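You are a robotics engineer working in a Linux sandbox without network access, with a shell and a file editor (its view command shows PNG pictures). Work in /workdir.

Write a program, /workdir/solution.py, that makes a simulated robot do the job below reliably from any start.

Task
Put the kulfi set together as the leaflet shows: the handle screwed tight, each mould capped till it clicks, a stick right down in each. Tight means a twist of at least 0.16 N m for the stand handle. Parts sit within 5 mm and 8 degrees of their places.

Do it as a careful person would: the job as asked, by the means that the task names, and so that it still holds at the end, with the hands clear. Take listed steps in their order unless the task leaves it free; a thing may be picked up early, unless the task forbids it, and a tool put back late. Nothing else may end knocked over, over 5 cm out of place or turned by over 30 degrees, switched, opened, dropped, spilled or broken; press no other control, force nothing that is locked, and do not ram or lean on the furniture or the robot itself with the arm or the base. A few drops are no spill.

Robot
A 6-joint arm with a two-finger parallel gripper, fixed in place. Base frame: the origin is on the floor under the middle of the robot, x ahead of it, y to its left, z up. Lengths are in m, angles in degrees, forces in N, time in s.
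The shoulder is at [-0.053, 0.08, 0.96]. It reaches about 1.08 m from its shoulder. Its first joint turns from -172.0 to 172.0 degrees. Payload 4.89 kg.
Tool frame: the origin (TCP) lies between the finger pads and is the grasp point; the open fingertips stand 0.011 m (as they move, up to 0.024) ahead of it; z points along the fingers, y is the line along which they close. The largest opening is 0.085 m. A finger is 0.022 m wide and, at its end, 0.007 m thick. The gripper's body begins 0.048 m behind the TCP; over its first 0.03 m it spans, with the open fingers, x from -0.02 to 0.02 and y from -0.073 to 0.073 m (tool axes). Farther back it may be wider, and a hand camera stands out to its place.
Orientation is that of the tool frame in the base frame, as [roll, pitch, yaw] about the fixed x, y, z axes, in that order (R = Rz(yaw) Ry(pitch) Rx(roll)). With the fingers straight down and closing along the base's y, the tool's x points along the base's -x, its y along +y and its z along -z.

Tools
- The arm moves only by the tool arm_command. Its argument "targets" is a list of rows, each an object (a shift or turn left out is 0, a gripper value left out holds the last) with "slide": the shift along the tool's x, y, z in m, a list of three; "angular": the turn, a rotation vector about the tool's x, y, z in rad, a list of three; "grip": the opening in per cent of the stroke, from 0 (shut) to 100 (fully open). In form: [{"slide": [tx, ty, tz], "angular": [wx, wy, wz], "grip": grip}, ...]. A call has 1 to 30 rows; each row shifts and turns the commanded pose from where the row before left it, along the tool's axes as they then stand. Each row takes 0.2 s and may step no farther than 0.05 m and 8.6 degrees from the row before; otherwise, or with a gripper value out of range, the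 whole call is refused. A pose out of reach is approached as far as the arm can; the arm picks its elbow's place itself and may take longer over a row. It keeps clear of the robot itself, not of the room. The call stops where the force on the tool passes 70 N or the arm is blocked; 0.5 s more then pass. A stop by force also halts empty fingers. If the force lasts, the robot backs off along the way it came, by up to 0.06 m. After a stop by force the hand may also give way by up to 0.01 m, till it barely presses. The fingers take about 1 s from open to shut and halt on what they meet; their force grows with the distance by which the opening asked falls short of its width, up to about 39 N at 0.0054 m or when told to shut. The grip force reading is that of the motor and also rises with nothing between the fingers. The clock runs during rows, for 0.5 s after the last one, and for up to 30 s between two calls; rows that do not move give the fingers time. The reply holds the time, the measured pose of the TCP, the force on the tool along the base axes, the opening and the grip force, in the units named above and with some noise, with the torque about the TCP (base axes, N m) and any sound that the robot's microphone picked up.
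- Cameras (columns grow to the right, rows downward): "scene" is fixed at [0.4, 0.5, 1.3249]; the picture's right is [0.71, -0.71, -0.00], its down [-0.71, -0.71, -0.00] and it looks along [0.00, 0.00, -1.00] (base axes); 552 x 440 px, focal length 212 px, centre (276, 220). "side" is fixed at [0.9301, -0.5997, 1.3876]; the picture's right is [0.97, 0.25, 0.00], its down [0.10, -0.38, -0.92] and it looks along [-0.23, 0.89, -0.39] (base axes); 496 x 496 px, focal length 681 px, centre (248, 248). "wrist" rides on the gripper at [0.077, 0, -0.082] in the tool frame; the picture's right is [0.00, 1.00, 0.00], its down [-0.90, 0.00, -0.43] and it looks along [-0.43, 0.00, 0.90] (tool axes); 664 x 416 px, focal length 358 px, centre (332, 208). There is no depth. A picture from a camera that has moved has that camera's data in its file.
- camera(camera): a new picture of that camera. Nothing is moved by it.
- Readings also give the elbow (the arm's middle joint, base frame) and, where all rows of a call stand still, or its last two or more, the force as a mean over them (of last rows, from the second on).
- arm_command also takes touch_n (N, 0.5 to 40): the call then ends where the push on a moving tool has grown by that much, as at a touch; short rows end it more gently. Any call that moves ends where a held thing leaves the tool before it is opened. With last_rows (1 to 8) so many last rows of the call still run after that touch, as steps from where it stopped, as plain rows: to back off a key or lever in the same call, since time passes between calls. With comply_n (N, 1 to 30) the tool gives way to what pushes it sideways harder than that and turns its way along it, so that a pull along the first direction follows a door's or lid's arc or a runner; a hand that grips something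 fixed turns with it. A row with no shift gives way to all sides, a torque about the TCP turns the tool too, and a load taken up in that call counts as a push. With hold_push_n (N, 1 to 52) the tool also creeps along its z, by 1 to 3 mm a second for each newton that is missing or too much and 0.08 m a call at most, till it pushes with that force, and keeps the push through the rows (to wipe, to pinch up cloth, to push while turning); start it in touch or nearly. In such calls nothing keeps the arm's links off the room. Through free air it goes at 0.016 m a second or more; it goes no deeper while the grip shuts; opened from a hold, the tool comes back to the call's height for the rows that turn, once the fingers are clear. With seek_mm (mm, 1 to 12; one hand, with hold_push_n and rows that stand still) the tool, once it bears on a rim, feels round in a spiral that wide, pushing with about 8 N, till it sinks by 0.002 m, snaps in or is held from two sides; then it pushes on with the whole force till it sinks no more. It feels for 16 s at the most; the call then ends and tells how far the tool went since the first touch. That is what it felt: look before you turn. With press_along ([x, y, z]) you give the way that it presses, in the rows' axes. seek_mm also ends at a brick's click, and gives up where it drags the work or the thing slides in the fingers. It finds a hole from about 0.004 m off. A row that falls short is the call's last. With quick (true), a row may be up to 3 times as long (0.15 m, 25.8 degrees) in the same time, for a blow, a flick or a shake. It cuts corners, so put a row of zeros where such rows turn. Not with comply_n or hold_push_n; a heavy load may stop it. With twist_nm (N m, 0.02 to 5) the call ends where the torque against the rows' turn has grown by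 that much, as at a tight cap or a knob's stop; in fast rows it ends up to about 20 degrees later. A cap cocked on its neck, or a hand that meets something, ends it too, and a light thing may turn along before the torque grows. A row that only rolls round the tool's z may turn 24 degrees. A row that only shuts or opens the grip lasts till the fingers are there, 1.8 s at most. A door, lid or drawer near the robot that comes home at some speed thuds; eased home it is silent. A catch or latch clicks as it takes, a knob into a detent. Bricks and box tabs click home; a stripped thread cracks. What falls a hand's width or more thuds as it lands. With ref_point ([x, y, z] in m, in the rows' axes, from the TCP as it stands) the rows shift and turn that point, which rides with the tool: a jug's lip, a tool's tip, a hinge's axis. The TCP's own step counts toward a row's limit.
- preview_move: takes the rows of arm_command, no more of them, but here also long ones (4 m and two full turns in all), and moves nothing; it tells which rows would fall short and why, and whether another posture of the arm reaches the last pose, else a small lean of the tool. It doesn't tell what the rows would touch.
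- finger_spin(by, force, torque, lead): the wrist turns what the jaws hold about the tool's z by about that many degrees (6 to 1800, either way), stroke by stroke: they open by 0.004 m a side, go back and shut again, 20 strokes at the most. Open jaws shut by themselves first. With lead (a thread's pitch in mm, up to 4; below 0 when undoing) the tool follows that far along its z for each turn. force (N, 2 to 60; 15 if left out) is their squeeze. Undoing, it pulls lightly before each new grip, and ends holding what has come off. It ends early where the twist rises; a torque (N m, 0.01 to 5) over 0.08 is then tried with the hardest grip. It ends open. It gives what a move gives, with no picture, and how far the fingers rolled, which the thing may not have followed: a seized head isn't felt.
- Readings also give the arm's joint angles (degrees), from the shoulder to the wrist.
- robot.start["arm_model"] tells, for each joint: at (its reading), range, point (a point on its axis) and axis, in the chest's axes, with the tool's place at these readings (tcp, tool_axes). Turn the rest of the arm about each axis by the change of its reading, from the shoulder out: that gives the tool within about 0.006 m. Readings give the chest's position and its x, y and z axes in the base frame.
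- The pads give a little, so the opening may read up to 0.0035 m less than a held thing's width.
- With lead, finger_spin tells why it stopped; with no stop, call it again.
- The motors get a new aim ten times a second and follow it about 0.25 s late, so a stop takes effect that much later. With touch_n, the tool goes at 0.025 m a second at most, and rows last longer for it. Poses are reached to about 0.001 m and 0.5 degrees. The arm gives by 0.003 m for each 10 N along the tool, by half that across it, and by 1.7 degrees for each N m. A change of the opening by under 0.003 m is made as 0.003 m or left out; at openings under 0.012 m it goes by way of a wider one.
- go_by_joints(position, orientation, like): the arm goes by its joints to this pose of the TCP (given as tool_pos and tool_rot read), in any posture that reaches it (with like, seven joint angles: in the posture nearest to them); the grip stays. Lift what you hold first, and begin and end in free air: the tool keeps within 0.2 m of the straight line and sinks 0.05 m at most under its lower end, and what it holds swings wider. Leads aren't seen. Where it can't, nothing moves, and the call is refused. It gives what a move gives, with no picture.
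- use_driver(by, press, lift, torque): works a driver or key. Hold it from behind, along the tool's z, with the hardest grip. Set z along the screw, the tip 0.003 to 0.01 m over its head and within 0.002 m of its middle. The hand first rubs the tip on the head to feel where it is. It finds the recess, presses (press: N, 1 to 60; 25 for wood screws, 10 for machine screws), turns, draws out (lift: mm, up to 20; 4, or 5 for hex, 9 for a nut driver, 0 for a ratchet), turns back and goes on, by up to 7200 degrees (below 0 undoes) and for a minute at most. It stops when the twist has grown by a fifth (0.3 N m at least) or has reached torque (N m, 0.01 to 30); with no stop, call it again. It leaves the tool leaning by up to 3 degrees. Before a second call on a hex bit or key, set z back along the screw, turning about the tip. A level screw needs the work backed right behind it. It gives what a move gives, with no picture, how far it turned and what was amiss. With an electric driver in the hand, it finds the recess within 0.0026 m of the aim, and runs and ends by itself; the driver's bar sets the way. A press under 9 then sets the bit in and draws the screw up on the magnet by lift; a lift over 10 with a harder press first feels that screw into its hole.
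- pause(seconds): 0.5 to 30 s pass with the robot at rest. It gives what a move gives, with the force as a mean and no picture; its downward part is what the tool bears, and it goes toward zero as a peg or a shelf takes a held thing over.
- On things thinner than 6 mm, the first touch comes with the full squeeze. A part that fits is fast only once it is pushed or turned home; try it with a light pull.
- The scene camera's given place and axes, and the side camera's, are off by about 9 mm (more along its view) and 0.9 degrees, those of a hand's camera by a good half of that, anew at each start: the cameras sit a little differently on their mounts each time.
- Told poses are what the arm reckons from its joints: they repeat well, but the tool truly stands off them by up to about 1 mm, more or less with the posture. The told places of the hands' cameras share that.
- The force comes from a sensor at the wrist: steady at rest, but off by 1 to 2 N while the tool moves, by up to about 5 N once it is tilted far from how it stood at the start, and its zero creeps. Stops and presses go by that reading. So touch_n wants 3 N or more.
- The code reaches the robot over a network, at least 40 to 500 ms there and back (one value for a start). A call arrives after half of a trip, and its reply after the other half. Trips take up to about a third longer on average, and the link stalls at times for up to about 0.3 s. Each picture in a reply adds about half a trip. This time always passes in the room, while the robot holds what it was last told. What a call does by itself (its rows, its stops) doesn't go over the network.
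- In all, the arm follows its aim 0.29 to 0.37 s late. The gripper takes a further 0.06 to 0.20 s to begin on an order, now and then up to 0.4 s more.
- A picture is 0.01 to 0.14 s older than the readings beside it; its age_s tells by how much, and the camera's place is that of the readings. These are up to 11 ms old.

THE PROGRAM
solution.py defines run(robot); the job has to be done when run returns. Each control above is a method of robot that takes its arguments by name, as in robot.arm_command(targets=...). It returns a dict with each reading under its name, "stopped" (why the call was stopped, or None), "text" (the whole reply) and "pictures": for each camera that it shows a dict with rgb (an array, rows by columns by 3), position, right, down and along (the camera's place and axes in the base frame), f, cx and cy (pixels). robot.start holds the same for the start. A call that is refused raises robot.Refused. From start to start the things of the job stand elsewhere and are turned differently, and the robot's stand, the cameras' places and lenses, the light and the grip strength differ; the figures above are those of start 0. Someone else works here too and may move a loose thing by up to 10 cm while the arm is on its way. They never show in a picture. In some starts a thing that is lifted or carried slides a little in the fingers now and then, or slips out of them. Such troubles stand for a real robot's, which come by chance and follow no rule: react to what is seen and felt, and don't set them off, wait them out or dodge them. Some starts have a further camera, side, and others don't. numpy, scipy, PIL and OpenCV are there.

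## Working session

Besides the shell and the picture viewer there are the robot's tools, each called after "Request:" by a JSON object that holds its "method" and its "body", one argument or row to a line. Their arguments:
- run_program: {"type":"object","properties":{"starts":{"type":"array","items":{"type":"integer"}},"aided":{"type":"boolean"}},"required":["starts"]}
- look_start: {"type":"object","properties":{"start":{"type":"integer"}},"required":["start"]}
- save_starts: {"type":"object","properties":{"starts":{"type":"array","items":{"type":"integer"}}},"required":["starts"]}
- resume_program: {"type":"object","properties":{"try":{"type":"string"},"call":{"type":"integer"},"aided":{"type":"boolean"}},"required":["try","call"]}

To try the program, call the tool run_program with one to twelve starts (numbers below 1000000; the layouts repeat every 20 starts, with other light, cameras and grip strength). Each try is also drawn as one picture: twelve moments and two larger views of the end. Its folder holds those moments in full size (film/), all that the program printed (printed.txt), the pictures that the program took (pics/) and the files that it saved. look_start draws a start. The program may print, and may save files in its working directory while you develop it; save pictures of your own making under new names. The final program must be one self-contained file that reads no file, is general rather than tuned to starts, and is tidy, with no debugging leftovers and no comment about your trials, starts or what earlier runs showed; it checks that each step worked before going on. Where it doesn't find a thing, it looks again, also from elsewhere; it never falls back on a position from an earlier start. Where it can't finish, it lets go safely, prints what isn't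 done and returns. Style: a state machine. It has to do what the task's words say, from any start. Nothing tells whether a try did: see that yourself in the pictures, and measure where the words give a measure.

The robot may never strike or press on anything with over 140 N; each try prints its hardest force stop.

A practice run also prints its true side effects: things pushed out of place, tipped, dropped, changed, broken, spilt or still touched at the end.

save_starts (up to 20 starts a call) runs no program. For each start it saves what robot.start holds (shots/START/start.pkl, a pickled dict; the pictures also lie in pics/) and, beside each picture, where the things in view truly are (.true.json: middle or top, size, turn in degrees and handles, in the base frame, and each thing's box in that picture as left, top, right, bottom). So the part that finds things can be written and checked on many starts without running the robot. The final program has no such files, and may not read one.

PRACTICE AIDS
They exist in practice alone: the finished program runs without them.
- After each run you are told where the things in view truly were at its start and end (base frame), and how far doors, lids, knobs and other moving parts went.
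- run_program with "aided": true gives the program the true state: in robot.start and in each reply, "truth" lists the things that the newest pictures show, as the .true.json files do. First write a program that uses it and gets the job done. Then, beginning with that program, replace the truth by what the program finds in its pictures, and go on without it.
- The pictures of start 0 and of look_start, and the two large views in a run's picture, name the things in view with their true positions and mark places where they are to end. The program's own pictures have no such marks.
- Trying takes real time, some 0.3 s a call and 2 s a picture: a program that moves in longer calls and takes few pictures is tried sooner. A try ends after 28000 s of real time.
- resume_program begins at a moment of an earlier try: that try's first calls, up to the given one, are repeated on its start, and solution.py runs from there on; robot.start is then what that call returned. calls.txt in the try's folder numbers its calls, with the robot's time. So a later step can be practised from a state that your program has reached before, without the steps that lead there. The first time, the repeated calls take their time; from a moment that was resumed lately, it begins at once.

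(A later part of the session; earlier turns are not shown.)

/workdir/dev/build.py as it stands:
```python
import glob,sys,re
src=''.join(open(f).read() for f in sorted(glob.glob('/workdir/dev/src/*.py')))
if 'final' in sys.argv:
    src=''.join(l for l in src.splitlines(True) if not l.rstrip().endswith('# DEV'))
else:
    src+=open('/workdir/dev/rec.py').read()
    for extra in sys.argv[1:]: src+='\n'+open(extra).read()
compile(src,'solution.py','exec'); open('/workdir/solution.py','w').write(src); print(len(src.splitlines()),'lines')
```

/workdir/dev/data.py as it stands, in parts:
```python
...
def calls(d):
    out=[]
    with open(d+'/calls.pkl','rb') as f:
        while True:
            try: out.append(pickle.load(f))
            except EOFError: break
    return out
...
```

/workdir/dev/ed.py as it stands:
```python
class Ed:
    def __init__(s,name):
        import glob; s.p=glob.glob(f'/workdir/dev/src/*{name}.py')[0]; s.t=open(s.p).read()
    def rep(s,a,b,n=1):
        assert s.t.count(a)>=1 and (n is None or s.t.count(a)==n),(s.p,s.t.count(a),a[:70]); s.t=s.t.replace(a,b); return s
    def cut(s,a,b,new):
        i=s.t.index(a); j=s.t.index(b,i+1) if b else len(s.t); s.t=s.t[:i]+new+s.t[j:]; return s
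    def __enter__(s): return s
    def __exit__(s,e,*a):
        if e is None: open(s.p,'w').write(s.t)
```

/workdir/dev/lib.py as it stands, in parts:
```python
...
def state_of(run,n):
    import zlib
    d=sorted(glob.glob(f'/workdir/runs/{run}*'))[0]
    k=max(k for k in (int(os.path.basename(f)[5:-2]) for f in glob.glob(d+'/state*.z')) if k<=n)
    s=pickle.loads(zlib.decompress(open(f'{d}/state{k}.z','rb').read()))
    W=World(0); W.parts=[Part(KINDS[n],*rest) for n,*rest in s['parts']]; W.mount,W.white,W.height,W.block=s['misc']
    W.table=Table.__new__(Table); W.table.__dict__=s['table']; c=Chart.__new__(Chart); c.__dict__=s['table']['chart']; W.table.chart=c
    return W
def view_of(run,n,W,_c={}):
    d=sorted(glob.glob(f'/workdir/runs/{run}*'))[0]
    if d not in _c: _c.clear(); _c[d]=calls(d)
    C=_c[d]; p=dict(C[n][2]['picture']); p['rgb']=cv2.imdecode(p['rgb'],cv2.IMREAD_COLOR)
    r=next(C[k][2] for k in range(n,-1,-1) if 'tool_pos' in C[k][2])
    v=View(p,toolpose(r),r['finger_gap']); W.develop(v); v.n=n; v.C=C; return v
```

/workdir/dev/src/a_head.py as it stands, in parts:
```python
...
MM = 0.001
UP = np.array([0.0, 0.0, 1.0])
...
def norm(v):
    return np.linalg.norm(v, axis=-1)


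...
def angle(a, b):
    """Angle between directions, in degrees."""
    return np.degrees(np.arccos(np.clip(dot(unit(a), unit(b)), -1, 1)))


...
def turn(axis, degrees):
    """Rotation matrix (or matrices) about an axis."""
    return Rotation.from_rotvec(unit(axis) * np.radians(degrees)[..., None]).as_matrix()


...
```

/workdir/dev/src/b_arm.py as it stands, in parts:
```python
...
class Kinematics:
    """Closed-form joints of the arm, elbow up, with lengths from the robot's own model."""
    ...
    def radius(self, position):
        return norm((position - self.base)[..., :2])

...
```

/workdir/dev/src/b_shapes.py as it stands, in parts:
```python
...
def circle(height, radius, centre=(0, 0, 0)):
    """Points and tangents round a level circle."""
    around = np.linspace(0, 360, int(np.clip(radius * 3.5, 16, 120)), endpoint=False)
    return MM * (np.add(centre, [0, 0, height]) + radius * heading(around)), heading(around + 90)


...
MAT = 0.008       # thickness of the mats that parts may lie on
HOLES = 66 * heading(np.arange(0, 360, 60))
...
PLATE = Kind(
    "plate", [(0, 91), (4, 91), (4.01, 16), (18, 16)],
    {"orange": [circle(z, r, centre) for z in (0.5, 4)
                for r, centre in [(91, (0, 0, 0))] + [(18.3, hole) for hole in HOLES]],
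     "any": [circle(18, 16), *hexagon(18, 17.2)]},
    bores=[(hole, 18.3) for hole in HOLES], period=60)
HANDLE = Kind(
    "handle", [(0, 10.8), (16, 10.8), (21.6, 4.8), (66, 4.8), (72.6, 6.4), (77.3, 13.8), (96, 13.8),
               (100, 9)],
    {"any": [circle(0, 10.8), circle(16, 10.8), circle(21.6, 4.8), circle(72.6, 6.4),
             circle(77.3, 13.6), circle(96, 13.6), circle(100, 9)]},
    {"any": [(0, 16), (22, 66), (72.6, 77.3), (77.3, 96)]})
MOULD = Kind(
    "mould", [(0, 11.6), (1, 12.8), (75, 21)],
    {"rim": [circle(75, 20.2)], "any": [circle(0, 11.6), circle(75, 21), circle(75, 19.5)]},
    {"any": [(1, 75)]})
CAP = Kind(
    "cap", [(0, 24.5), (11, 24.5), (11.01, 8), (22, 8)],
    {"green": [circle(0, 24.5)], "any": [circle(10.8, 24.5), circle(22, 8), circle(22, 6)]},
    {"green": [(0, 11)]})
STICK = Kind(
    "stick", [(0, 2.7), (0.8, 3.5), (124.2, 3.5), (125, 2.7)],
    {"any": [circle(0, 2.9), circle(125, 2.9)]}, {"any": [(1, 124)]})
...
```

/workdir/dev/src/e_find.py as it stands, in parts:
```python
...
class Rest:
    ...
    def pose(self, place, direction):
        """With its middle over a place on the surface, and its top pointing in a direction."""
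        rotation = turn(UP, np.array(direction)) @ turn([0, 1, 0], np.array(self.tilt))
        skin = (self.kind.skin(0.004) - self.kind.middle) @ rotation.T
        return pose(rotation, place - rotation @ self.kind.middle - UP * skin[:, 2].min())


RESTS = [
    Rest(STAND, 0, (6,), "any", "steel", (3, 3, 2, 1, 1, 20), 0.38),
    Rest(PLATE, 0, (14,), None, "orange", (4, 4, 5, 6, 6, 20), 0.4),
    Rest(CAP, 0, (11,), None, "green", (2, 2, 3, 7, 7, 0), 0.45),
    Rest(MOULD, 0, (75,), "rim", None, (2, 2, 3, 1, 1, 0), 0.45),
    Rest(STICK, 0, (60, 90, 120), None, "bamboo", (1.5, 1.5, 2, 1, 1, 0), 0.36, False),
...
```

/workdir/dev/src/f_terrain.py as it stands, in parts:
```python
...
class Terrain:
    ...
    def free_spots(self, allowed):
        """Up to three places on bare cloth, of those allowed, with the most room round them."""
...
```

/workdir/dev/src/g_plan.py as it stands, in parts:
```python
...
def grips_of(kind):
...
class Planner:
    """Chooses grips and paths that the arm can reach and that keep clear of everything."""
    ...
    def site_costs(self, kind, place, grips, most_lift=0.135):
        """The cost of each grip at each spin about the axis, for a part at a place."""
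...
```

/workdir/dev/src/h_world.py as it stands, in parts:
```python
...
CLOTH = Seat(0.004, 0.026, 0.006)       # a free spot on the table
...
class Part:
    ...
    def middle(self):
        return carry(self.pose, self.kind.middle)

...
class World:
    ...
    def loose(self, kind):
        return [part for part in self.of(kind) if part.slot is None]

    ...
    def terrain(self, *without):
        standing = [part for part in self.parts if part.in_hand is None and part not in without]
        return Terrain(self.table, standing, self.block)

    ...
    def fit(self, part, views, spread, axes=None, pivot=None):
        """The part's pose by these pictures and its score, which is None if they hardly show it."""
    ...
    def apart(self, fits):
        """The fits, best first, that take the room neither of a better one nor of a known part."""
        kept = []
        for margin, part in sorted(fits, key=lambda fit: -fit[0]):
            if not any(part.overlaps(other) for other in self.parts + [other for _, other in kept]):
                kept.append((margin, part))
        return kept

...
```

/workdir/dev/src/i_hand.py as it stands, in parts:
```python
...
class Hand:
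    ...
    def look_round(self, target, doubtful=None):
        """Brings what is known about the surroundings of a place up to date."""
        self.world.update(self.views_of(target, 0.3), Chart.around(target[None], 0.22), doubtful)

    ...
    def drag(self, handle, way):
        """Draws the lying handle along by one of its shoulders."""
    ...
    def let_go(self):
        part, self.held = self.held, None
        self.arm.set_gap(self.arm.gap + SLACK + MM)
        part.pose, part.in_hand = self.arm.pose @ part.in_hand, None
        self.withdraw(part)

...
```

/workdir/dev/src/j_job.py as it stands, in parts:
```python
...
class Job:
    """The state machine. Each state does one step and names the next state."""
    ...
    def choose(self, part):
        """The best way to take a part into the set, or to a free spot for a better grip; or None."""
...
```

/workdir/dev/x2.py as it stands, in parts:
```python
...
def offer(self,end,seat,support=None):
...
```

View /workdir/v/s.png

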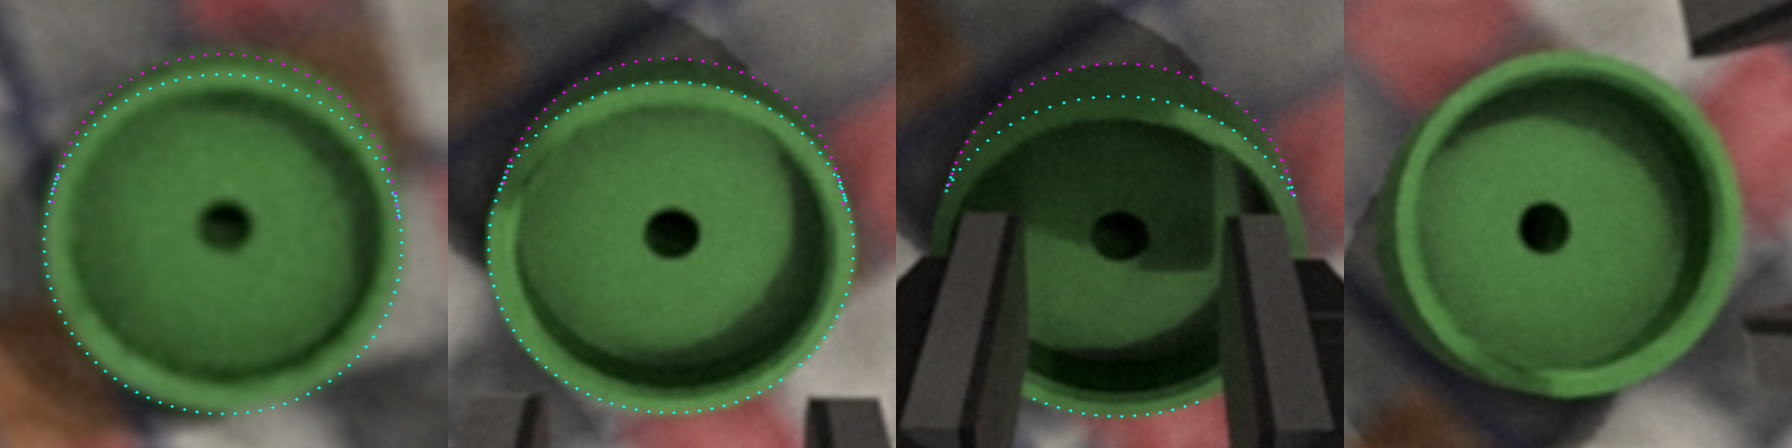

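```bash
cd /workdir/dev; export OMP_NUM_THREADS=1 OPENBLAS_NUM_THREADS=1
python - <<'E'
from ed import Ed
with Ed('shapes') as e:
    e.rep('''    them; a flank is the silhouette between two heights.
''','''    them; a flank is the silhouette between two heights. A bore is a centre, a radius and a height.
''')
    e.rep("self.bores = [(MM * np.asarray(centre), MM * radius) for centre, radius in bores]","self.bores = [[MM * np.asarray(measure) for measure in bore] for bore in bores]")
    e.rep('''        for centre, radius in self.bores:
            inside &= norm(points[..., :2] - centre[:2]) > radius + inset
''','''        for centre, radius, top in self.bores:
            inside &= (norm(points[..., :2] - centre[:2]) > radius + inset) | (height > top + inset)
''')
    e.rep("bores=[(hole, 18.3) for hole in HOLES]","bores=[(hole, 18.3, 4) for hole in HOLES]")
    e.rep('''    {"green": [circle(0, 24.5)], "any": [circle(10.8, 24.5), circle(22, 8), circle(22, 6)]},
    {"green": [(0, 11)]})''','''    {"green": [circle(0, 24.5)],
     "any": [circle(0, 21.3), circle(8, 4), circle(10.8, 24.5), circle(22, 8), circle(22, 6)]},
    {"green": [(0, 11)]}, bores=[((0, 0), 21.3, 8)])''')
E
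cat > t36.py <<'E'
from lib import *
FL=pose(turn([1,0,0],np.array(180.)),[0,0,.011])
def cams(run,a,b,W): 
    C=calls(glob.glob(f'/workdir/runs/{run}')[0]); return [view_of(run,n,W) for n in range(a,b) if C[n][0]=='camera']
for run,n,a,b,what in [('019_start186',513,504,521,'inv'),('019_start183',381,373,390,'inv'),('019_start191',427,420,438,'inv'),('019_start186',222,214,232,'inv'),('019_start186',351,343,360,'up'),('018_start172',259,251,264,'up'),('018_start172',237,0,38,'up survey'),('018_start175',240,0,38,'up survey')]:
    W=state_of(run,n); V=cams(run,a,b,W)
    for p in (W.loose(CAP) if 'survey' in what else [min(W.loose(CAP),key=lambda p:norm(p.middle-V[-1].tool[:3,3]))]):
        W.parts.remove(p); P=p.pose if p.pose[2,2]>0 else p.pose@FL; out=[]
        for vs in ([V] if 'survey' in what else [V[:3]]+[[v] for v in V[3:]]):
            r=[]
            for Q in (P,P@FL):
                q=Part(CAP,Q); q.pose,s=W.fit(q,vs,(2,2,3,5,5,0) if len(vs)>1 else (2,2,.3,1,1,0)); r.append(round(s or 0,2))
            out.append(r)
        W.parts.append(p); print(run,n,what,'[up,inv]',*[list(map(float,r)) for r in out])
E
python t36.py
```

```text
019_start186 513 inv [up,inv] [0.52, 0.64] [0.58, 0.59] [0.4, 0.48]
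019_start183 381 inv [up,inv] [0.54, 0.69] [0.56, 0.63] [0.45, 0.5]
019_start191 427 inv [up,inv] [0.58, 0.7] [0.0, 0.0] [0.0, 0.0] [0.63, 0.62]
019_start186 222 inv [up,inv] [0.63, 0.41] [0.71, 0.47] [0.68, 0.48] [0.55, 0.43]
019_start186 351 up [up,inv] [0.59, 0.36] [0.68, 0.45] [0.59, 0.44]
018_start172 259 up [up,inv] [0.55, 0.34] [0.6, 0.25] [0.63, 0.42] [0.59, 0.41]
018_start172 237 up survey [up,inv] [0.5, 0.39]
018_start172 237 up survey [up,inv] [0.56, 0.4]
018_start172 237 up survey [up,inv] [0.56, 0.4]
018_start172 237 up survey [up,inv] [0.56, 0.4]
018_start172 237 up survey [up,inv] [0.51, 0.41]
018_start172 237 up survey [up,inv] [0.53, 0.44]
018_start175 240 up survey [up,inv] [0.6, 0.42]
018_start175 240 up survey [up,inv] [0.57, 0.43]
018_start175 240 up survey [up,inv] [0.56, 0.42]
018_start175 240 up survey [up,inv] [0.56, 0.41]
018_start175 240 up survey [up,inv] [0.56, 0.4]
018_start175 240 up survey [up,inv] [0.55, 0.43]
```

```bash
cd /workdir/dev; export OMP_NUM_THREADS=1 OPENBLAS_NUM_THREADS=1
cat > e43.py <<'E'
from ed import Ed
with Ed('find') as e:
    e.cut("    stage: bool = True","RESTS = [",'''
    @property
    def lying(self):
        return 0 < self.tilt < 180


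def resting(kind, tilt, place, direction):
    """A part's pose with its middle over a place on a surface, and its top leaning in a direction."""
    rotation = turn(UP, np.array(float(direction))) @ turn([0, 1, 0], np.array(float(tilt)))
    skin = (kind.skin(0.004) - kind.middle) @ rotation.T
    return pose(rotation, place - rotation @ kind.middle - UP * skin[:, 2].min())


''')
    e.rep("0.36, False)","0.36)"); e.rep("(2, 2, 1, 4, 4, 0), 0.62, False)","(2, 2, 2, 5, 5, 0), 0.45)"); e.rep("0.53, False)","0.48)"); e.rep("(3, 3, 3, 0, 5, 10), 0.5)","(3, 3, 3, 0, 5, 10), 0.48)")
    e.rep("rest.pose(np.zeros(3), direction)","resting(rest.kind, rest.tilt, np.zeros(3), direction)")
with Ed('world') as e:
    e.rep("Part(kind, rest.pose(place + surface * UP, direction))","Part(kind, resting(kind, rest.tilt, place + surface * UP, direction))")
    e.rep('''        found, chosen, unsure = [], [], []
        for rest in RESTS:
            if rest.kind is not kind or sum(margin > 0.08 for margin, _ in chosen) >= wanted:
                continue
''','''        found, unsure = [], []
        for rest in (rest for rest in RESTS if rest.kind is kind and wanted):
''')
    e.rep('''            chosen = self.apart(found)
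''','''        chosen = self.apart(found)
''')
with Ed('hand') as e:
    e.rep('''        self.world.parts.remove(handle)
        self.look_round(handle.middle)
''','')
    e.rep('''    def confirm(self''','''    def seek_anew(self, part):
        """Looks for a part that may have rolled or tipped since the fingers left it."""
        self.world.parts.remove(part)
        self.look_round(part.middle)

    def confirm(self''')
with Ed('job') as e:
    e.rep('''PATIENCE = 8 ''','''STAGES = {              # tilts at which a part is set down for a new grip; a leaning cap falls upright
    PLATE: (0,), HANDLE: (0, 88), MOULD: (0, 84), CAP: (0, 58, 180), STICK: (90,)}
PATIENCE = 8 ''')
    e.rep('''        stages = [rest.pose(spot, float(direction)) for spot in spots for rest in RESTS
                  if rest.kind is kind and rest.stage
                  for direction in range(0, 360, 45 if rest.lying else 360)]
''','''        stages = [resting(kind, tilt, spot, direction) for spot in spots for tilt in STAGES[kind]
                  for direction in range(0, 360, 45 if tilt % 180 else 360)]
''')
    e.rep('''            hand.drag(part, way)
            return
''','''            hand.drag(part, way)
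            hand.seek_anew(part)
            return
''')
    e.rep('''            hand.offer(way.end, CLOTH)
            hand.let_go()
''','''            hand.offer(way.end, CLOTH)
            hand.let_go()
            hand.seek_anew(part)
''')
E
python e43.py; python build.py; grep -n "rest.pose\|\.stage" src/*.py
cat > t37.py <<'E'
from lib import *
import types
rng=np.random.default_rng(0)
for run in ['019_start186','019_start194','019_start183','019_start191']:
    W=state_of(run,280); C=calls('/workdir/runs/'+run); K=Kinematics(C[0][2])
    J=Job.__new__(Job); J.world=W; J.kinematics=K; J.tried=collections.Counter(); J.hand=types.SimpleNamespace(planner=lambda *w:Planner(K,W.terrain(*w)))
    for p in W.loose(CAP)[:3]:
        old=p.pose; p.pose=resting(CAP,180,np.r_[p.middle[:2],W.height+MAT],0); t=time.time(); w=J.choose(p)
        print(run,p.middle,w and (round(w.cost,1),'end tilt',round(angle(w.end[:3,2],UP)),[round(angle((q@w.tool)[:3,2],-UP)) for q in (p.pose,w.end)]),round(time.time()-t)); p.pose=old
E
python t37.py
```

```text
2005 lines
019_start186 [0.555 0.389 0.779] (np.float64(19.6), 'end tilt', 58, [70, 52]) 4
019_start186 [0.521 0.467 0.779] None 4
019_start186 [0.624 0.466 0.779] None 4
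019_start194 [0.551 0.389 0.779] None 4
019_start194 [0.65  0.493 0.779] None 4
019_start194 [0.6   0.442 0.779] None 4
019_start183 [0.609 0.52  0.779] None 4
019_start183 [0.562 0.466 0.779] None 4
019_start183 [0.656 0.575 0.779] None 4
019_start191 [0.561 0.353 0.779] None 4
019_start191 [0.614 0.302 0.779] None 4
019_start191 [0.664 0.354 0.779] None 4
```

```bash
cd /workdir/dev; export OMP_NUM_THREADS=1 OPENBLAS_NUM_THREADS=1
cat > t38.py <<'E'
from lib import *
for run in ['019_start194','019_start183','019_start191']:
    W=state_of(run,280); C=calls('/workdir/runs/'+run); K=Kinematics(C[0][2]); P=Planner(K,W.terrain())
    G=[g for g in grips_of(CAP) if g.width>.04 and g.tool[2,2]>0.05]; pit=[round(angle(g.tool[:3,2],-UP)*np.sign(g.tool[0,2])) for g in G]
    for spot in P.terrain.free_spots(lambda at: abs(K.radius(at)-.7)<.13):
        print(run,spot,round(float(K.radius(spot)),2))
        for tilt in (180,58,65):
            c=np.min([P.site_costs(CAP,resting(CAP,tilt,spot,d),G).min(1) for d in range(0,360,45 if tilt%180 else 360)],0)
            print('  ',tilt,sorted(p for p,x in zip(pit,c) if np.isfinite(x)))
print(K.hand,K.wrist)
E
python t38.py
```

```text
019_start194 [0.807 0.144 0.76 ] 0.76
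   180 [-180, -175, -170, -165, -160, -155, -150, -145, -140, -135, 115, 120, 125, 130, 135, 140, 145, 150, 155, 160, 165, 170, 175]
   58 [-125, -120, -115, -110, -105, -100, -95, 95, 100, 105, 110]
   65 [-135, -130, -125, -120, -115, -110, -105, -100, -95, 95, 100, 105, 110, 115]
019_start194 [0.567 0.654 0.76 ] 0.83
   180 [-180, -175, -170, -165, -160, -155, -150, -145, -140, -135, 115, 120, 125, 130, 135, 140, 145, 150, 155, 160, 165, 170, 175]
   58 [-125, -120, -115, -110, -105, -100, -95, 95, 100, 105, 110]
   65 [-135, -130, -125, -120, -115, -110, -105, -100, -95, 95, 100, 105, 110, 115]
019_start194 [0.697 0.194 0.76 ] 0.67
   180 [-180, -175, -170, -165, -160, -155, -150, -145, -140, -135, 115, 120, 125, 130, 135, 140, 145, 150, 155, 160, 165, 170, 175]
   58 [-125, -120, -115, -110, -105, -100, -95, 95, 100, 105, 110]
   65 [-135, -130, -125, -120, -115, -110, -105, -100, -95, 95, 100, 105, 110, 115]
019_start183 [0.8  0.21 0.76] 0.77
   180 [-180, -175, -170, -165, -160, -155, -150, -145, -140, -135, 115, 120, 125, 130, 135, 140, 145, 150, 155, 160, 165, 170, 175]
   58 [-125, -120, -115, -110, -105, -100, -95, 95, 100, 105, 110]
   65 [-135, -130, -125, -120, -115, -110, -105, -100, -95, 95, 100, 105, 110, 115]
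019_start183 [0.26  0.705 0.76 ] 0.73
   180 [-180, -175, -170, -165, -160, -155, -150, -145, -140, -135, 125, 130, 135, 140, 145, 150, 155, 160, 165, 170, 175]
   58 [-115, -110, -105, -100, -95, 95, 100, 105, 110]
   65 [-125, -120, -115, -110, -105, -100, -95, 95, 100, 105, 110, 115]
019_start183 [0.41  0.545 0.76 ] 0.65
   180 [-180, -175, -170, -165, -160, -155, -150, -145, -140, -135, 115, 120, 125, 130, 135, 140, 145, 150, 155, 160, 165, 170, 175]
   58 [-125, -120, -115, -110, -105, -100, -95, 95, 100, 105, 110]
   65 [-130, -125, -120, -115, -110, -105, -100, -95, 95, 100, 105, 110, 115]
019_start191 [0.871 0.092 0.76 ] 0.82
   180 [-180, -175, -170, -165, -160, -155, -150, -145, -140, -135, 115, 120, 125, 130, 135, 140, 145, 150, 155, 160, 165, 170, 175]
   58 [-125, -120, -115, -110, -105, -100, -95, 95, 100, 105, 110]
   65 [-130, -125, -120, -115, -110, -105, -100, -95, 95, 100, 105, 110, 115]
019_start191 [0.351 0.562 0.76 ] 0.63
   180 [-180, -175, -170, -165, -160, -155, -150, -145, -140, -135, 115, 120, 125, 130, 135, 140, 145, 150, 155, 160, 165, 170, 175]
   58 [-120, -115, -110, -105, -100, -95, 95, 100, 105, 110]
   65 [-130, -125, -120, -115, -110, -105, -100, -95, 95, 100, 105, 110, 115]
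019_start191 [0.471 0.422 0.76 ] 0.59
   180 [-180, -175, -170, -165, -160, -155, -150, -145, -140, -135, 115, 120, 125, 130, 135, 140, 145, 150, 155, 160, 165, 170, 175]
   58 [-120, -115, -110, -105, -100, -95, 95, 100, 105, 110]
   65 [-130, -125, -120, -115, -110, -105, -100, -95, 95, 100, 105, 110, 115]
0.2420915700000002 0.09994382000000002
```

```bash
cd /workdir/dev; wc -l src/*; cat src/a_head.py src/b_arm.py src/b_shapes.py
```

```text
  100 src/a_head.py
  180 src/b_arm.py
  144 src/b_shapes.py
  151 src/c_view.py
  103 src/d_fit.py
  152 src/e_find.py
  157 src/f_terrain.py
  219 src/g_plan.py
  226 src/h_world.py
  277 src/i_hand.py
  254 src/j_job.py
 1963 total
"""Puts the kulfi set together: plate, handle, moulds, caps, sticks."""
import collections
import enum
import functools
import itertools
from dataclasses import dataclass

import cv2
import numpy as np
from scipy import ndimage
from scipy.optimize import least_squares
from scipy.spatial.transform import Rotation

MM = 0.001
UP = np.array([0.0, 0.0, 1.0])


class Setback(Exception):
    """A step did not go as planned; the scene, and above all the doubtful part, needs a new look."""

    def __init__(self, message, doubtful=None):
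        super().__init__(message)
        self.doubtful = doubtful


# ---------------------------------------------------------------- geometry

def norm(v):
    return np.linalg.norm(v, axis=-1)


def unit(v):
    v = np.asarray(v, float)
    return v / np.maximum(norm(v), 1e-12)[..., None]


def dot(a, b):
    return np.sum(a * b, axis=-1)


def angle(a, b):
    """Angle between directions, in degrees."""
    return np.degrees(np.arccos(np.clip(dot(unit(a), unit(b)), -1, 1)))


def heading(degrees):
    """Level unit vector(s) at the given bearing."""
    a = np.radians(degrees)
    return np.stack([np.cos(a), np.sin(a), np.zeros_like(a)], axis=-1)


def bearing(v):
    return np.degrees(np.arctan2(v[..., 1], v[..., 0]))


def ramp(value, low, high):
    """0 at low, rising evenly to 1 at high."""
    return np.clip((value - low) / (high - low), 0, 1)


def wrap(degrees, period=360.0):
    return (degrees + period / 2) % period - period / 2


def turn(axis, degrees):
    """Rotation matrix (or matrices) about an axis."""
    return Rotation.from_rotvec(unit(axis) * np.radians(degrees)[..., None]).as_matrix()


def frame(z, x_hint):
    """Rotation matrix (or matrices) with the given z, and x as near the hint as it can be."""
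    z, x_hint = np.broadcast_arrays(unit(z), np.asarray(x_hint, float))
    x = unit(x_hint - z * dot(x_hint, z)[..., None])
    return np.stack([x, np.cross(z, x), z], axis=-1)


def pose(rotation, position):
    """Homogeneous matrix (or matrices)."""
    rotation, position = np.asarray(rotation), np.asarray(position)
    out = np.zeros(np.broadcast_shapes(rotation.shape[:-2], position.shape[:-1]) + (4, 4))
    out[..., :3, :3], out[..., :3, 3], out[..., 3, 3] = rotation, position, 1
    return out


def shifted(poses, shift):
    return pose(poses[..., :3, :3], poses[..., :3, 3] + shift)


def carry(poses, points):
    """Points given in the frame of each pose, in the outer frame."""
    origins = poses[:3, 3] if poses.ndim == 2 else poses[..., None, :3, 3]
    return points @ np.swapaxes(poses[..., :3, :3], -1, -2) + origins


def turn_between(a, b):
    """Rotation vector from pose a to pose b, in a's axes."""
    return Rotation.from_matrix(a[:3, :3].T @ b[:3, :3]).as_rotvec()


inverse = np.linalg.inv


# ---------------------------------------------------------------- the arm

class Kinematics:
    """Closed-form joints of the arm, elbow up, with lengths from the robot's own model."""

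    def __init__(self, start):
        model = start["arm_model"]
        points = np.array(model["point"]) + start["chest position"]
        axes = np.array(model["axis"])
        tcp = np.array(model["tcp"]) + start["chest position"]
        self.base = points[0]
        self.offset = dot(points[5] - self.base, axes[1])
        self.upper = norm(np.cross(points[3] - points[1], axes[1]))
        self.fore = norm(np.cross(points[4] - points[3], axes[1]))
        self.wrist = abs(dot(points[6] - points[5], axes[5]))
        self.hand = dot(tcp - points[5], axes[6])
        self.limits = np.array(model["range"])[[0, 1, 3, 4, 5, 6]]

    def outward(self, position):
        return unit((position - self.base) * [1, 1, 0])

    def radius(self, position):
        return norm((position - self.base)[..., :2])

    def _plane(self, position, z):
        """The wrist's centre, the first joint, and the axes of the joints around the wrist."""
        centre = position - self.hand * z
        first = bearing(centre - self.base) - np.degrees(
            np.arcsin(np.clip(self.offset / self.radius(centre), -1, 1)))
        side = heading(first + 90)
        return centre, first, side, unit(np.cross(side, z))

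    def tool_pose(self, position, z, roll):
        """The pose with the fingers along z and the last joint at the given reading."""
        back = self._plane(position, z)[3]
        a = np.radians(roll)[..., None]
        return pose(frame(z, back * np.cos(a) + np.cross(z, back) * np.sin(a)), position)

    def roll(self, poses):
        x, z = poses[..., :3, 0], poses[..., :3, 2]
        back = self._plane(poses[..., :3, 3], z)[3]
        return np.degrees(np.arctan2(dot(np.cross(back, x), z), dot(back, x)))

    def solve(self, poses):
        """Spare reach in m (below zero where a pose can't be taken) and points along the links."""
        z = poses[..., :3, 2]
        centre, first, side, back = self._plane(poses[..., :3, 3], z)
        outer = centre + self.wrist * back
        inner = outer - self.offset * side
        ahead = heading(first)
        span = norm(inner - self.base)
        lean = np.arctan2(dot(inner - self.base, ahead), (inner - self.base)[..., 2])
        bend = np.arccos(np.clip((span ** 2 - self.upper ** 2 - self.fore ** 2)
                                 / (2 * self.upper * self.fore), -1, 1))
        second = lean - np.arctan2(self.fore * np.sin(bend), self.upper + self.fore * np.cos(bend))
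        tip = np.arctan2(-back[..., 2], -dot(back, ahead))
        joints = np.stack([first, np.degrees(second), np.degrees(bend),
                           np.degrees(second + bend + tip), angle(side, z), self.roll(poses)], -1)
        inside = np.all((joints > self.limits[:, 0] + 2) & (joints < self.limits[:, 1] - 2), -1)
        inside &= (abs(joints[..., 4] - 90) < 72) & (joints[..., 2] < 145)
        spare = np.minimum(self.upper + self.fore - span,     # a nearly straight wrist has none either
                           ramp(abs(joints[..., 4] - 90), 62, 57) * 0.03)
        elbow = self.base + self.upper * (ahead * np.sin(second)[..., None]
                                          + UP * np.cos(second)[..., None])
        links = np.stack([centre + 0.035 * z, centre - 0.015 * (z + back), (centre + outer) / 2,
                          outer + 0.015 * back, (outer + inner) / 2, inner - 0.015 * side,
                          0.88 * inner + 0.12 * elbow, 0.75 * inner + 0.25 * elbow], -2)
        return np.where(inside, spare, -1.0), links

    def between(self, a, b, bulge=0.0):
        """Poses from a to b that swing round the base and keep the last joint within its range."""
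        start, end = a[:3, 3], b[:3, 3]
        rolls = self.roll(np.stack([a, b]))
        swing = wrap(bearing(end - self.base) - bearing(start - self.base))
        count = max((norm(end - start) + 2 * abs(bulge)) / 0.008, angle(a[:3, 2], b[:3, 2]) / 2,
                    abs(rolls[1] - rolls[0]) / 4)
        t = np.linspace(0, 1, int(count) + 2)[:, None]
        back, forth = turn(UP, np.array(-swing)), turn(UP, swing * t[:, 0])

        def blend(p, q):
            return np.einsum("nij,nj->ni", forth, (1 - t) * p + t * (back @ q))

        places = self.base + blend(start - self.base, end - self.base)
        return self.tool_pose(places + bulge * np.sin(np.pi * t) * self.outward(places),
                              unit(blend(a[:3, 2], b[:3, 2])),
                              rolls[0] + t[:, 0] * (rolls[1] - rolls[0]))


def straight(a, b, spacing=0.004):
    """Poses on the straight line from a to b."""
    rotation = turn_between(a, b)
    count = max(norm(b[:3, 3] - a[:3, 3]) / spacing, np.degrees(norm(rotation)) / 2)
    t = np.linspace(0, 1, int(count) + 2)[:, None]
    return pose(a[:3, :3] @ Rotation.from_rotvec(t * rotation).as_matrix(),
                (1 - t) * a[:3, 3] + t * b[:3, 3])


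class Arm:
    """Turns poses into rows, and keeps track of the commanded pose that rows start from."""

    STROKE = 0.085

    def __init__(self, robot):
        self.robot = robot
        self.grip = 100.0
        self.heard = ""
        self.note(robot.start)
        self.aim = self.pose

    def note(self, reply):
        self.reply = reply
        self.pose = pose(Rotation.from_euler("xyz", reply["tool_rot"], degrees=True).as_matrix(),
                         reply["tool_pos"])
        self.gap = reply["finger_gap"]
        self.force = np.array(reply.get("mean force", reply["wrist_force"]))
        self.heard += str(reply.get("heard", ""))
        self.stopped = next((key for key in reply if "leant" in key), reply["stopped"])

    @property
    def gripping(self):
        return self.grip == 0 and self.gap > 0.003 and self.reply["grasp_force"] > 8

    def follow(self, path, step=0.04, **options):
        """Goes along the poses of a path; tells whether it got to their end without a stop."""
        lengths = [max(norm(b[:3, 3] - a[:3, 3]) / step,
                       np.degrees(norm(turn_between(a, b))) / min(8.0, step * 400))
                   for a, b in zip(path, path[1:])]
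        progress = np.concatenate([[0], np.cumsum(lengths)])
        count = max(1, int(np.ceil(progress[-1])))
        places = np.interp(np.linspace(0, progress[-1], count + 1)[1:], progress, range(len(path)))
        poses = []
        for place in places:
            i = min(int(place), len(path) - 2)
            a, b, t = path[i], path[i + 1], place - i
            poses.append(pose(a[:3, :3] @ Rotation.from_rotvec(t * turn_between(a, b)).as_matrix(),
                              (1 - t) * a[:3, 3] + t * b[:3, 3]))
        poses.append(poses[-1])
        for first in range(0, len(poses), 30):
            rows = []
            for target in poses[first:first + 30]:
                slide = (inverse(self.aim) @ target)[:3, 3]
                rows.append({"slide": slide.tolist(), "grip": self.grip,
                             "angular": turn_between(self.aim, target).tolist()})
                self.aim = target
            self.note(self.robot.arm_command(targets=rows, **options))
            if self.stopped:
                self.aim = self.pose
                return False
        return True

    def move(self, target, step=0.04, **options):
        return self.follow(np.stack([self.aim, target]), step, **options)

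    def settle(self):
        """With nothing pushing on the tool, its measured pose corrects the reckoned aim."""
        off = norm(self.pose[:3, 3] - self.aim[:3, 3])
        share = 0.4 if off < 0.002 else 1.0
        self.aim = pose(self.aim[:3, :3] @ Rotation.from_rotvec(
            share * turn_between(self.aim, self.pose)).as_matrix(),
            (1 - share) * self.aim[:3, 3] + share * self.pose[:3, 3])

    def by_joints(self, target):
        """Goes to a pose in a posture like the one that the arm had at the start."""
        orientation = Rotation.from_matrix(target[:3, :3]).as_euler("xyz", degrees=True)
        self.note(self.robot.go_by_joints(position=target[:3, 3].tolist(), orientation=orientation.tolist(),
                                          like=list(self.robot.start["joint angles"])))
        self.aim = self.pose

    def set_gap(self, gap):
        self.grip = float(np.clip(100 * gap / self.STROKE, 0, 100))
        self.note(self.robot.arm_command(targets=[{"grip": self.grip}]))

    def spin(self, degrees, **options):
        """Turns what is between the fingers, stroke by stroke."""
        self.note(self.robot.finger_spin(by=degrees, **options))
        self.aim, self.grip = self.pose, min(100.0, 100 * self.gap / self.STROKE)


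# ---------------------------------------------------------------- shapes

def circle(height, radius, centre=(0, 0, 0)):
    """Points and tangents round a level circle."""
    around = np.linspace(0, 360, int(np.clip(radius * 3.5, 16, 120)), endpoint=False)
    return MM * (np.add(centre, [0, 0, height]) + radius * heading(around)), heading(around + 90)


def segment(a, b, count=5):
    a, b = np.asarray(a, float), np.asarray(b, float)
    t = (np.arange(count)[:, None] + 0.5) / count
    return MM * (a + t * (b - a)), np.tile(unit(b - a), (count, 1))


def hexagon(height, across, down=None):
    """Edges of a hexagon whose flats face x, and of the prism that reaches down from it."""
    corners = across / np.sqrt(3) * heading(np.arange(30, 390, 60)) + UP * height
    edges = [segment(a, b) for a, b in zip(corners, np.roll(corners, 1, 0))]
    return edges + [segment(a, a - UP * down) for a in corners if down]


class Kind:
    """A part's shape, round about its z with the origin in its foot, and the edges that it shows.

    The profile lists (height, radius) in mm. Curves and flanks are listed by the cue that shows
    them; a flank is the silhouette between two heights. A bore is a centre, a radius and a height.
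    """

    def __init__(self, name, profile, curves, flanks=None, bores=(), period=None):
        self.name, self.period = name, period
        self.heights, self.radii = MM * np.array(profile, float).T
        self.length, self.width = self.heights[-1], 2 * self.radii.max()
        self.curves = {cue: [np.concatenate(c) for c in zip(*some)] for cue, some in curves.items()}
        self.flanks = flanks or {}
        self.bores = [[MM * np.asarray(measure) for measure in bore] for bore in bores]
        self.middle = UP * self.length / 2
        self.slices = np.unique(np.round(np.r_[self.heights[:-1] + 0.0006, self.heights[1:] - 0.0006], 3))

    def radius(self, height):
        return np.interp(height, self.heights, self.radii, left=0, right=0)

    def contains(self, points, inset=0.0004):
        height = points[..., 2]
        inside = ((norm(points[..., :2]) < self.radius(height) - inset)
                  & (height > inset) & (height < self.length - inset))
        for centre, radius, top in self.bores:
            inside &= (norm(points[..., :2] - centre[:2]) > radius + inset) | (height > top + inset)
        return inside

    def hides(self, points, eye):
        """Which of the points the part hides from an eye, all in its own frame."""
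        rays = unit(eye - points)
        nearest = -dot(points[:, :2], rays[:, :2]) / (dot(rays[:, :2], rays[:, :2]) + 1e-9)
        steps = [np.full(len(points), step) for step in (0.001, 0.002, 0.004, 0.008, 0.016)] + [nearest]
        steps += [(height - points[:, 2]) / np.where(rays[:, 2], rays[:, 2], 1e-9)
                  for height in self.slices]
        steps = np.clip(steps, 0.001, norm(eye - points))[..., None]
        return self.contains(points + steps * rays).any(0)

    def edges(self, eye):
        """For each cue, the points and tangents of the edges seen from a place in this frame."""
        found = {cue: [curve] for cue, curve in self.curves.items()}
        for cue, flanks in self.flanks.items():
            for low, high in flanks:
                r0, r1 = self.radius(MM * np.array([low + 0.01, high - 0.01])) / MM
                graze = (r0 + (r1 - r0) * (eye[2] / MM - low) / (high - low)) * MM / norm(eye[:2])
                for side in (-1, 1) if abs(graze) < 0.9 else ():
                    out = heading(bearing(eye) + side * np.degrees(np.arccos(graze)))
                    found.setdefault(cue, []).append(segment(
                        r0 * out + low * UP, r1 * out + high * UP, int((high - low) / 2.5) + 1))
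        for cue, some in found.items():
            points, tangents = (np.concatenate(c) for c in zip(*some))
            seen = ~self.hides(points, eye)
            yield cue, points[seen], tangents[seen]

    @functools.lru_cache(None)
    def skin(self, spacing):
        """Points all over the surface."""
        outline = np.column_stack([np.r_[0, self.radii, 0], np.r_[0, self.heights, self.length]])
        along = np.r_[0, np.cumsum(norm(np.diff(outline, axis=0)))]
        stations = np.union1d(np.arange(0, along[-1], spacing), along)
        return np.concatenate([
            r * heading(np.linspace(0, 360, int(2 * np.pi * r / spacing) + 1, endpoint=False)) + z * UP
            for r, z in zip(*(np.interp(stations, along, c) for c in outline.T))])


MAT = 0.008       # thickness of the mats that parts may lie on
HOLES = 66 * heading(np.arange(0, 360, 60))

STAND = Kind(
    "stand", [(0, 90), (6.3, 89.3), (6.8, 16.8), (10, 14), (42, 14), (42.01, 8.2), (57, 8.2),
              (59, 6.8), (59.01, 4), (72, 4), (73, 3)],
    {"any": [circle(6.3, 89.3), circle(6.8, 16.8), circle(42, 14), circle(73, 3),
             *hexagon(57, 16.4, 15), *hexagon(42, 16.4), *hexagon(59, 13.6)]},
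    {"any": [(12, 42)]}, period=60)
PLATE = Kind(
    "plate", [(0, 91), (4, 91), (4.01, 16), (18, 16)],
    {"orange": [circle(z, r, centre) for z in (0.5, 4)
                for r, centre in [(91, (0, 0, 0))] + [(18.3, hole) for hole in HOLES]],
     "any": [circle(18, 16), *hexagon(18, 17.2)]},
    bores=[(hole, 18.3, 4) for hole in HOLES], period=60)
HANDLE = Kind(
    "handle", [(0, 10.8), (16, 10.8), (21.6, 4.8), (66, 4.8), (72.6, 6.4), (77.3, 13.8), (96, 13.8),
               (100, 9)],
    {"any": [circle(0, 10.8), circle(16, 10.8), circle(21.6, 4.8), circle(72.6, 6.4),
             circle(77.3, 13.6), circle(96, 13.6), circle(100, 9)]},
    {"any": [(0, 16), (22, 66), (72.6, 77.3), (77.3, 96)]})
MOULD = Kind(
    "mould", [(0, 11.6), (1, 12.8), (75, 21)],
    {"rim": [circle(75, 20.2)], "any": [circle(0, 11.6), circle(75, 21), circle(75, 19.5)]},
    {"any": [(1, 75)]})
CAP = Kind(
    "cap", [(0, 24.5), (11, 24.5), (11.01, 8), (22, 8)],
    {"green": [circle(0, 24.5)],
     "any": [circle(0, 21.3), circle(8, 4), circle(10.8, 24.5), circle(22, 8), circle(22, 6)]},
    {"green": [(0, 11)]}, bores=[((0, 0), 21.3, 8)])
STICK = Kind(
    "stick", [(0, 2.7), (0.8, 3.5), (124.2, 3.5), (125, 2.7)],
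    {"any": [circle(0, 2.9), circle(125, 2.9)]}, {"any": [(1, 124)]})


CAMERA = np.array([0.077, 0, -0.082])           # in tool axes
SIGHT = unit([-0.33, 0, 0.944])                 # from the camera, between the fingers and ahead of them


def fingertip(gap):
    """How far the fingertips stand ahead of the TCP at an opening."""
    return np.interp(gap, [0.016, 0.045, 0.060, 0.085], [0.0244, 0.0218, 0.019, 0.011])


def hand_slabs(gap):
    """The gripper as convex slabs in tool axes: an outline in y and z, and a range of x, in mm."""
    g, tip = gap / MM / 2, fingertip(gap) / MM
    knee = (np.interp(g, [0, 20, 42.5], [64, 69, 70]), np.interp(g, [0, 42.5], [-65, -90]))
    finger = [([(g, tip), (g + 8, tip), (g + 15, tip - 6), (g + 16, tip - 37), (g, tip - 37)], -11, 11),
              ([(g + 16, tip - 33), (g + 32, tip - 46), (knee[0], knee[1] + 4), (knee[0], knee[1] - 7),
                (38, -95), (g + 2, tip - 37)], -14, 14),
              ([(g + 2, tip - 38), (g + 14, tip - 38), (g + 14, tip - 50), (10, -78)], -20, 20)]
    finger += [([(-y, z) for y, z in outline], x0, x1) for outline, x0, x1 in finger]
    body = [(42, -90, -48, -20, 20), (18, -125, -82, -58, -35), (18, -120, -76, 58, 98),
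            (40, -200, -90, -22, 22), (22, -200, -90, -40, 60)]
    return finger + [([(-y, z0), (y, z0), (y, z1), (-y, z1)], x0, x1) for y, z0, z1, x0, x1 in body]
```

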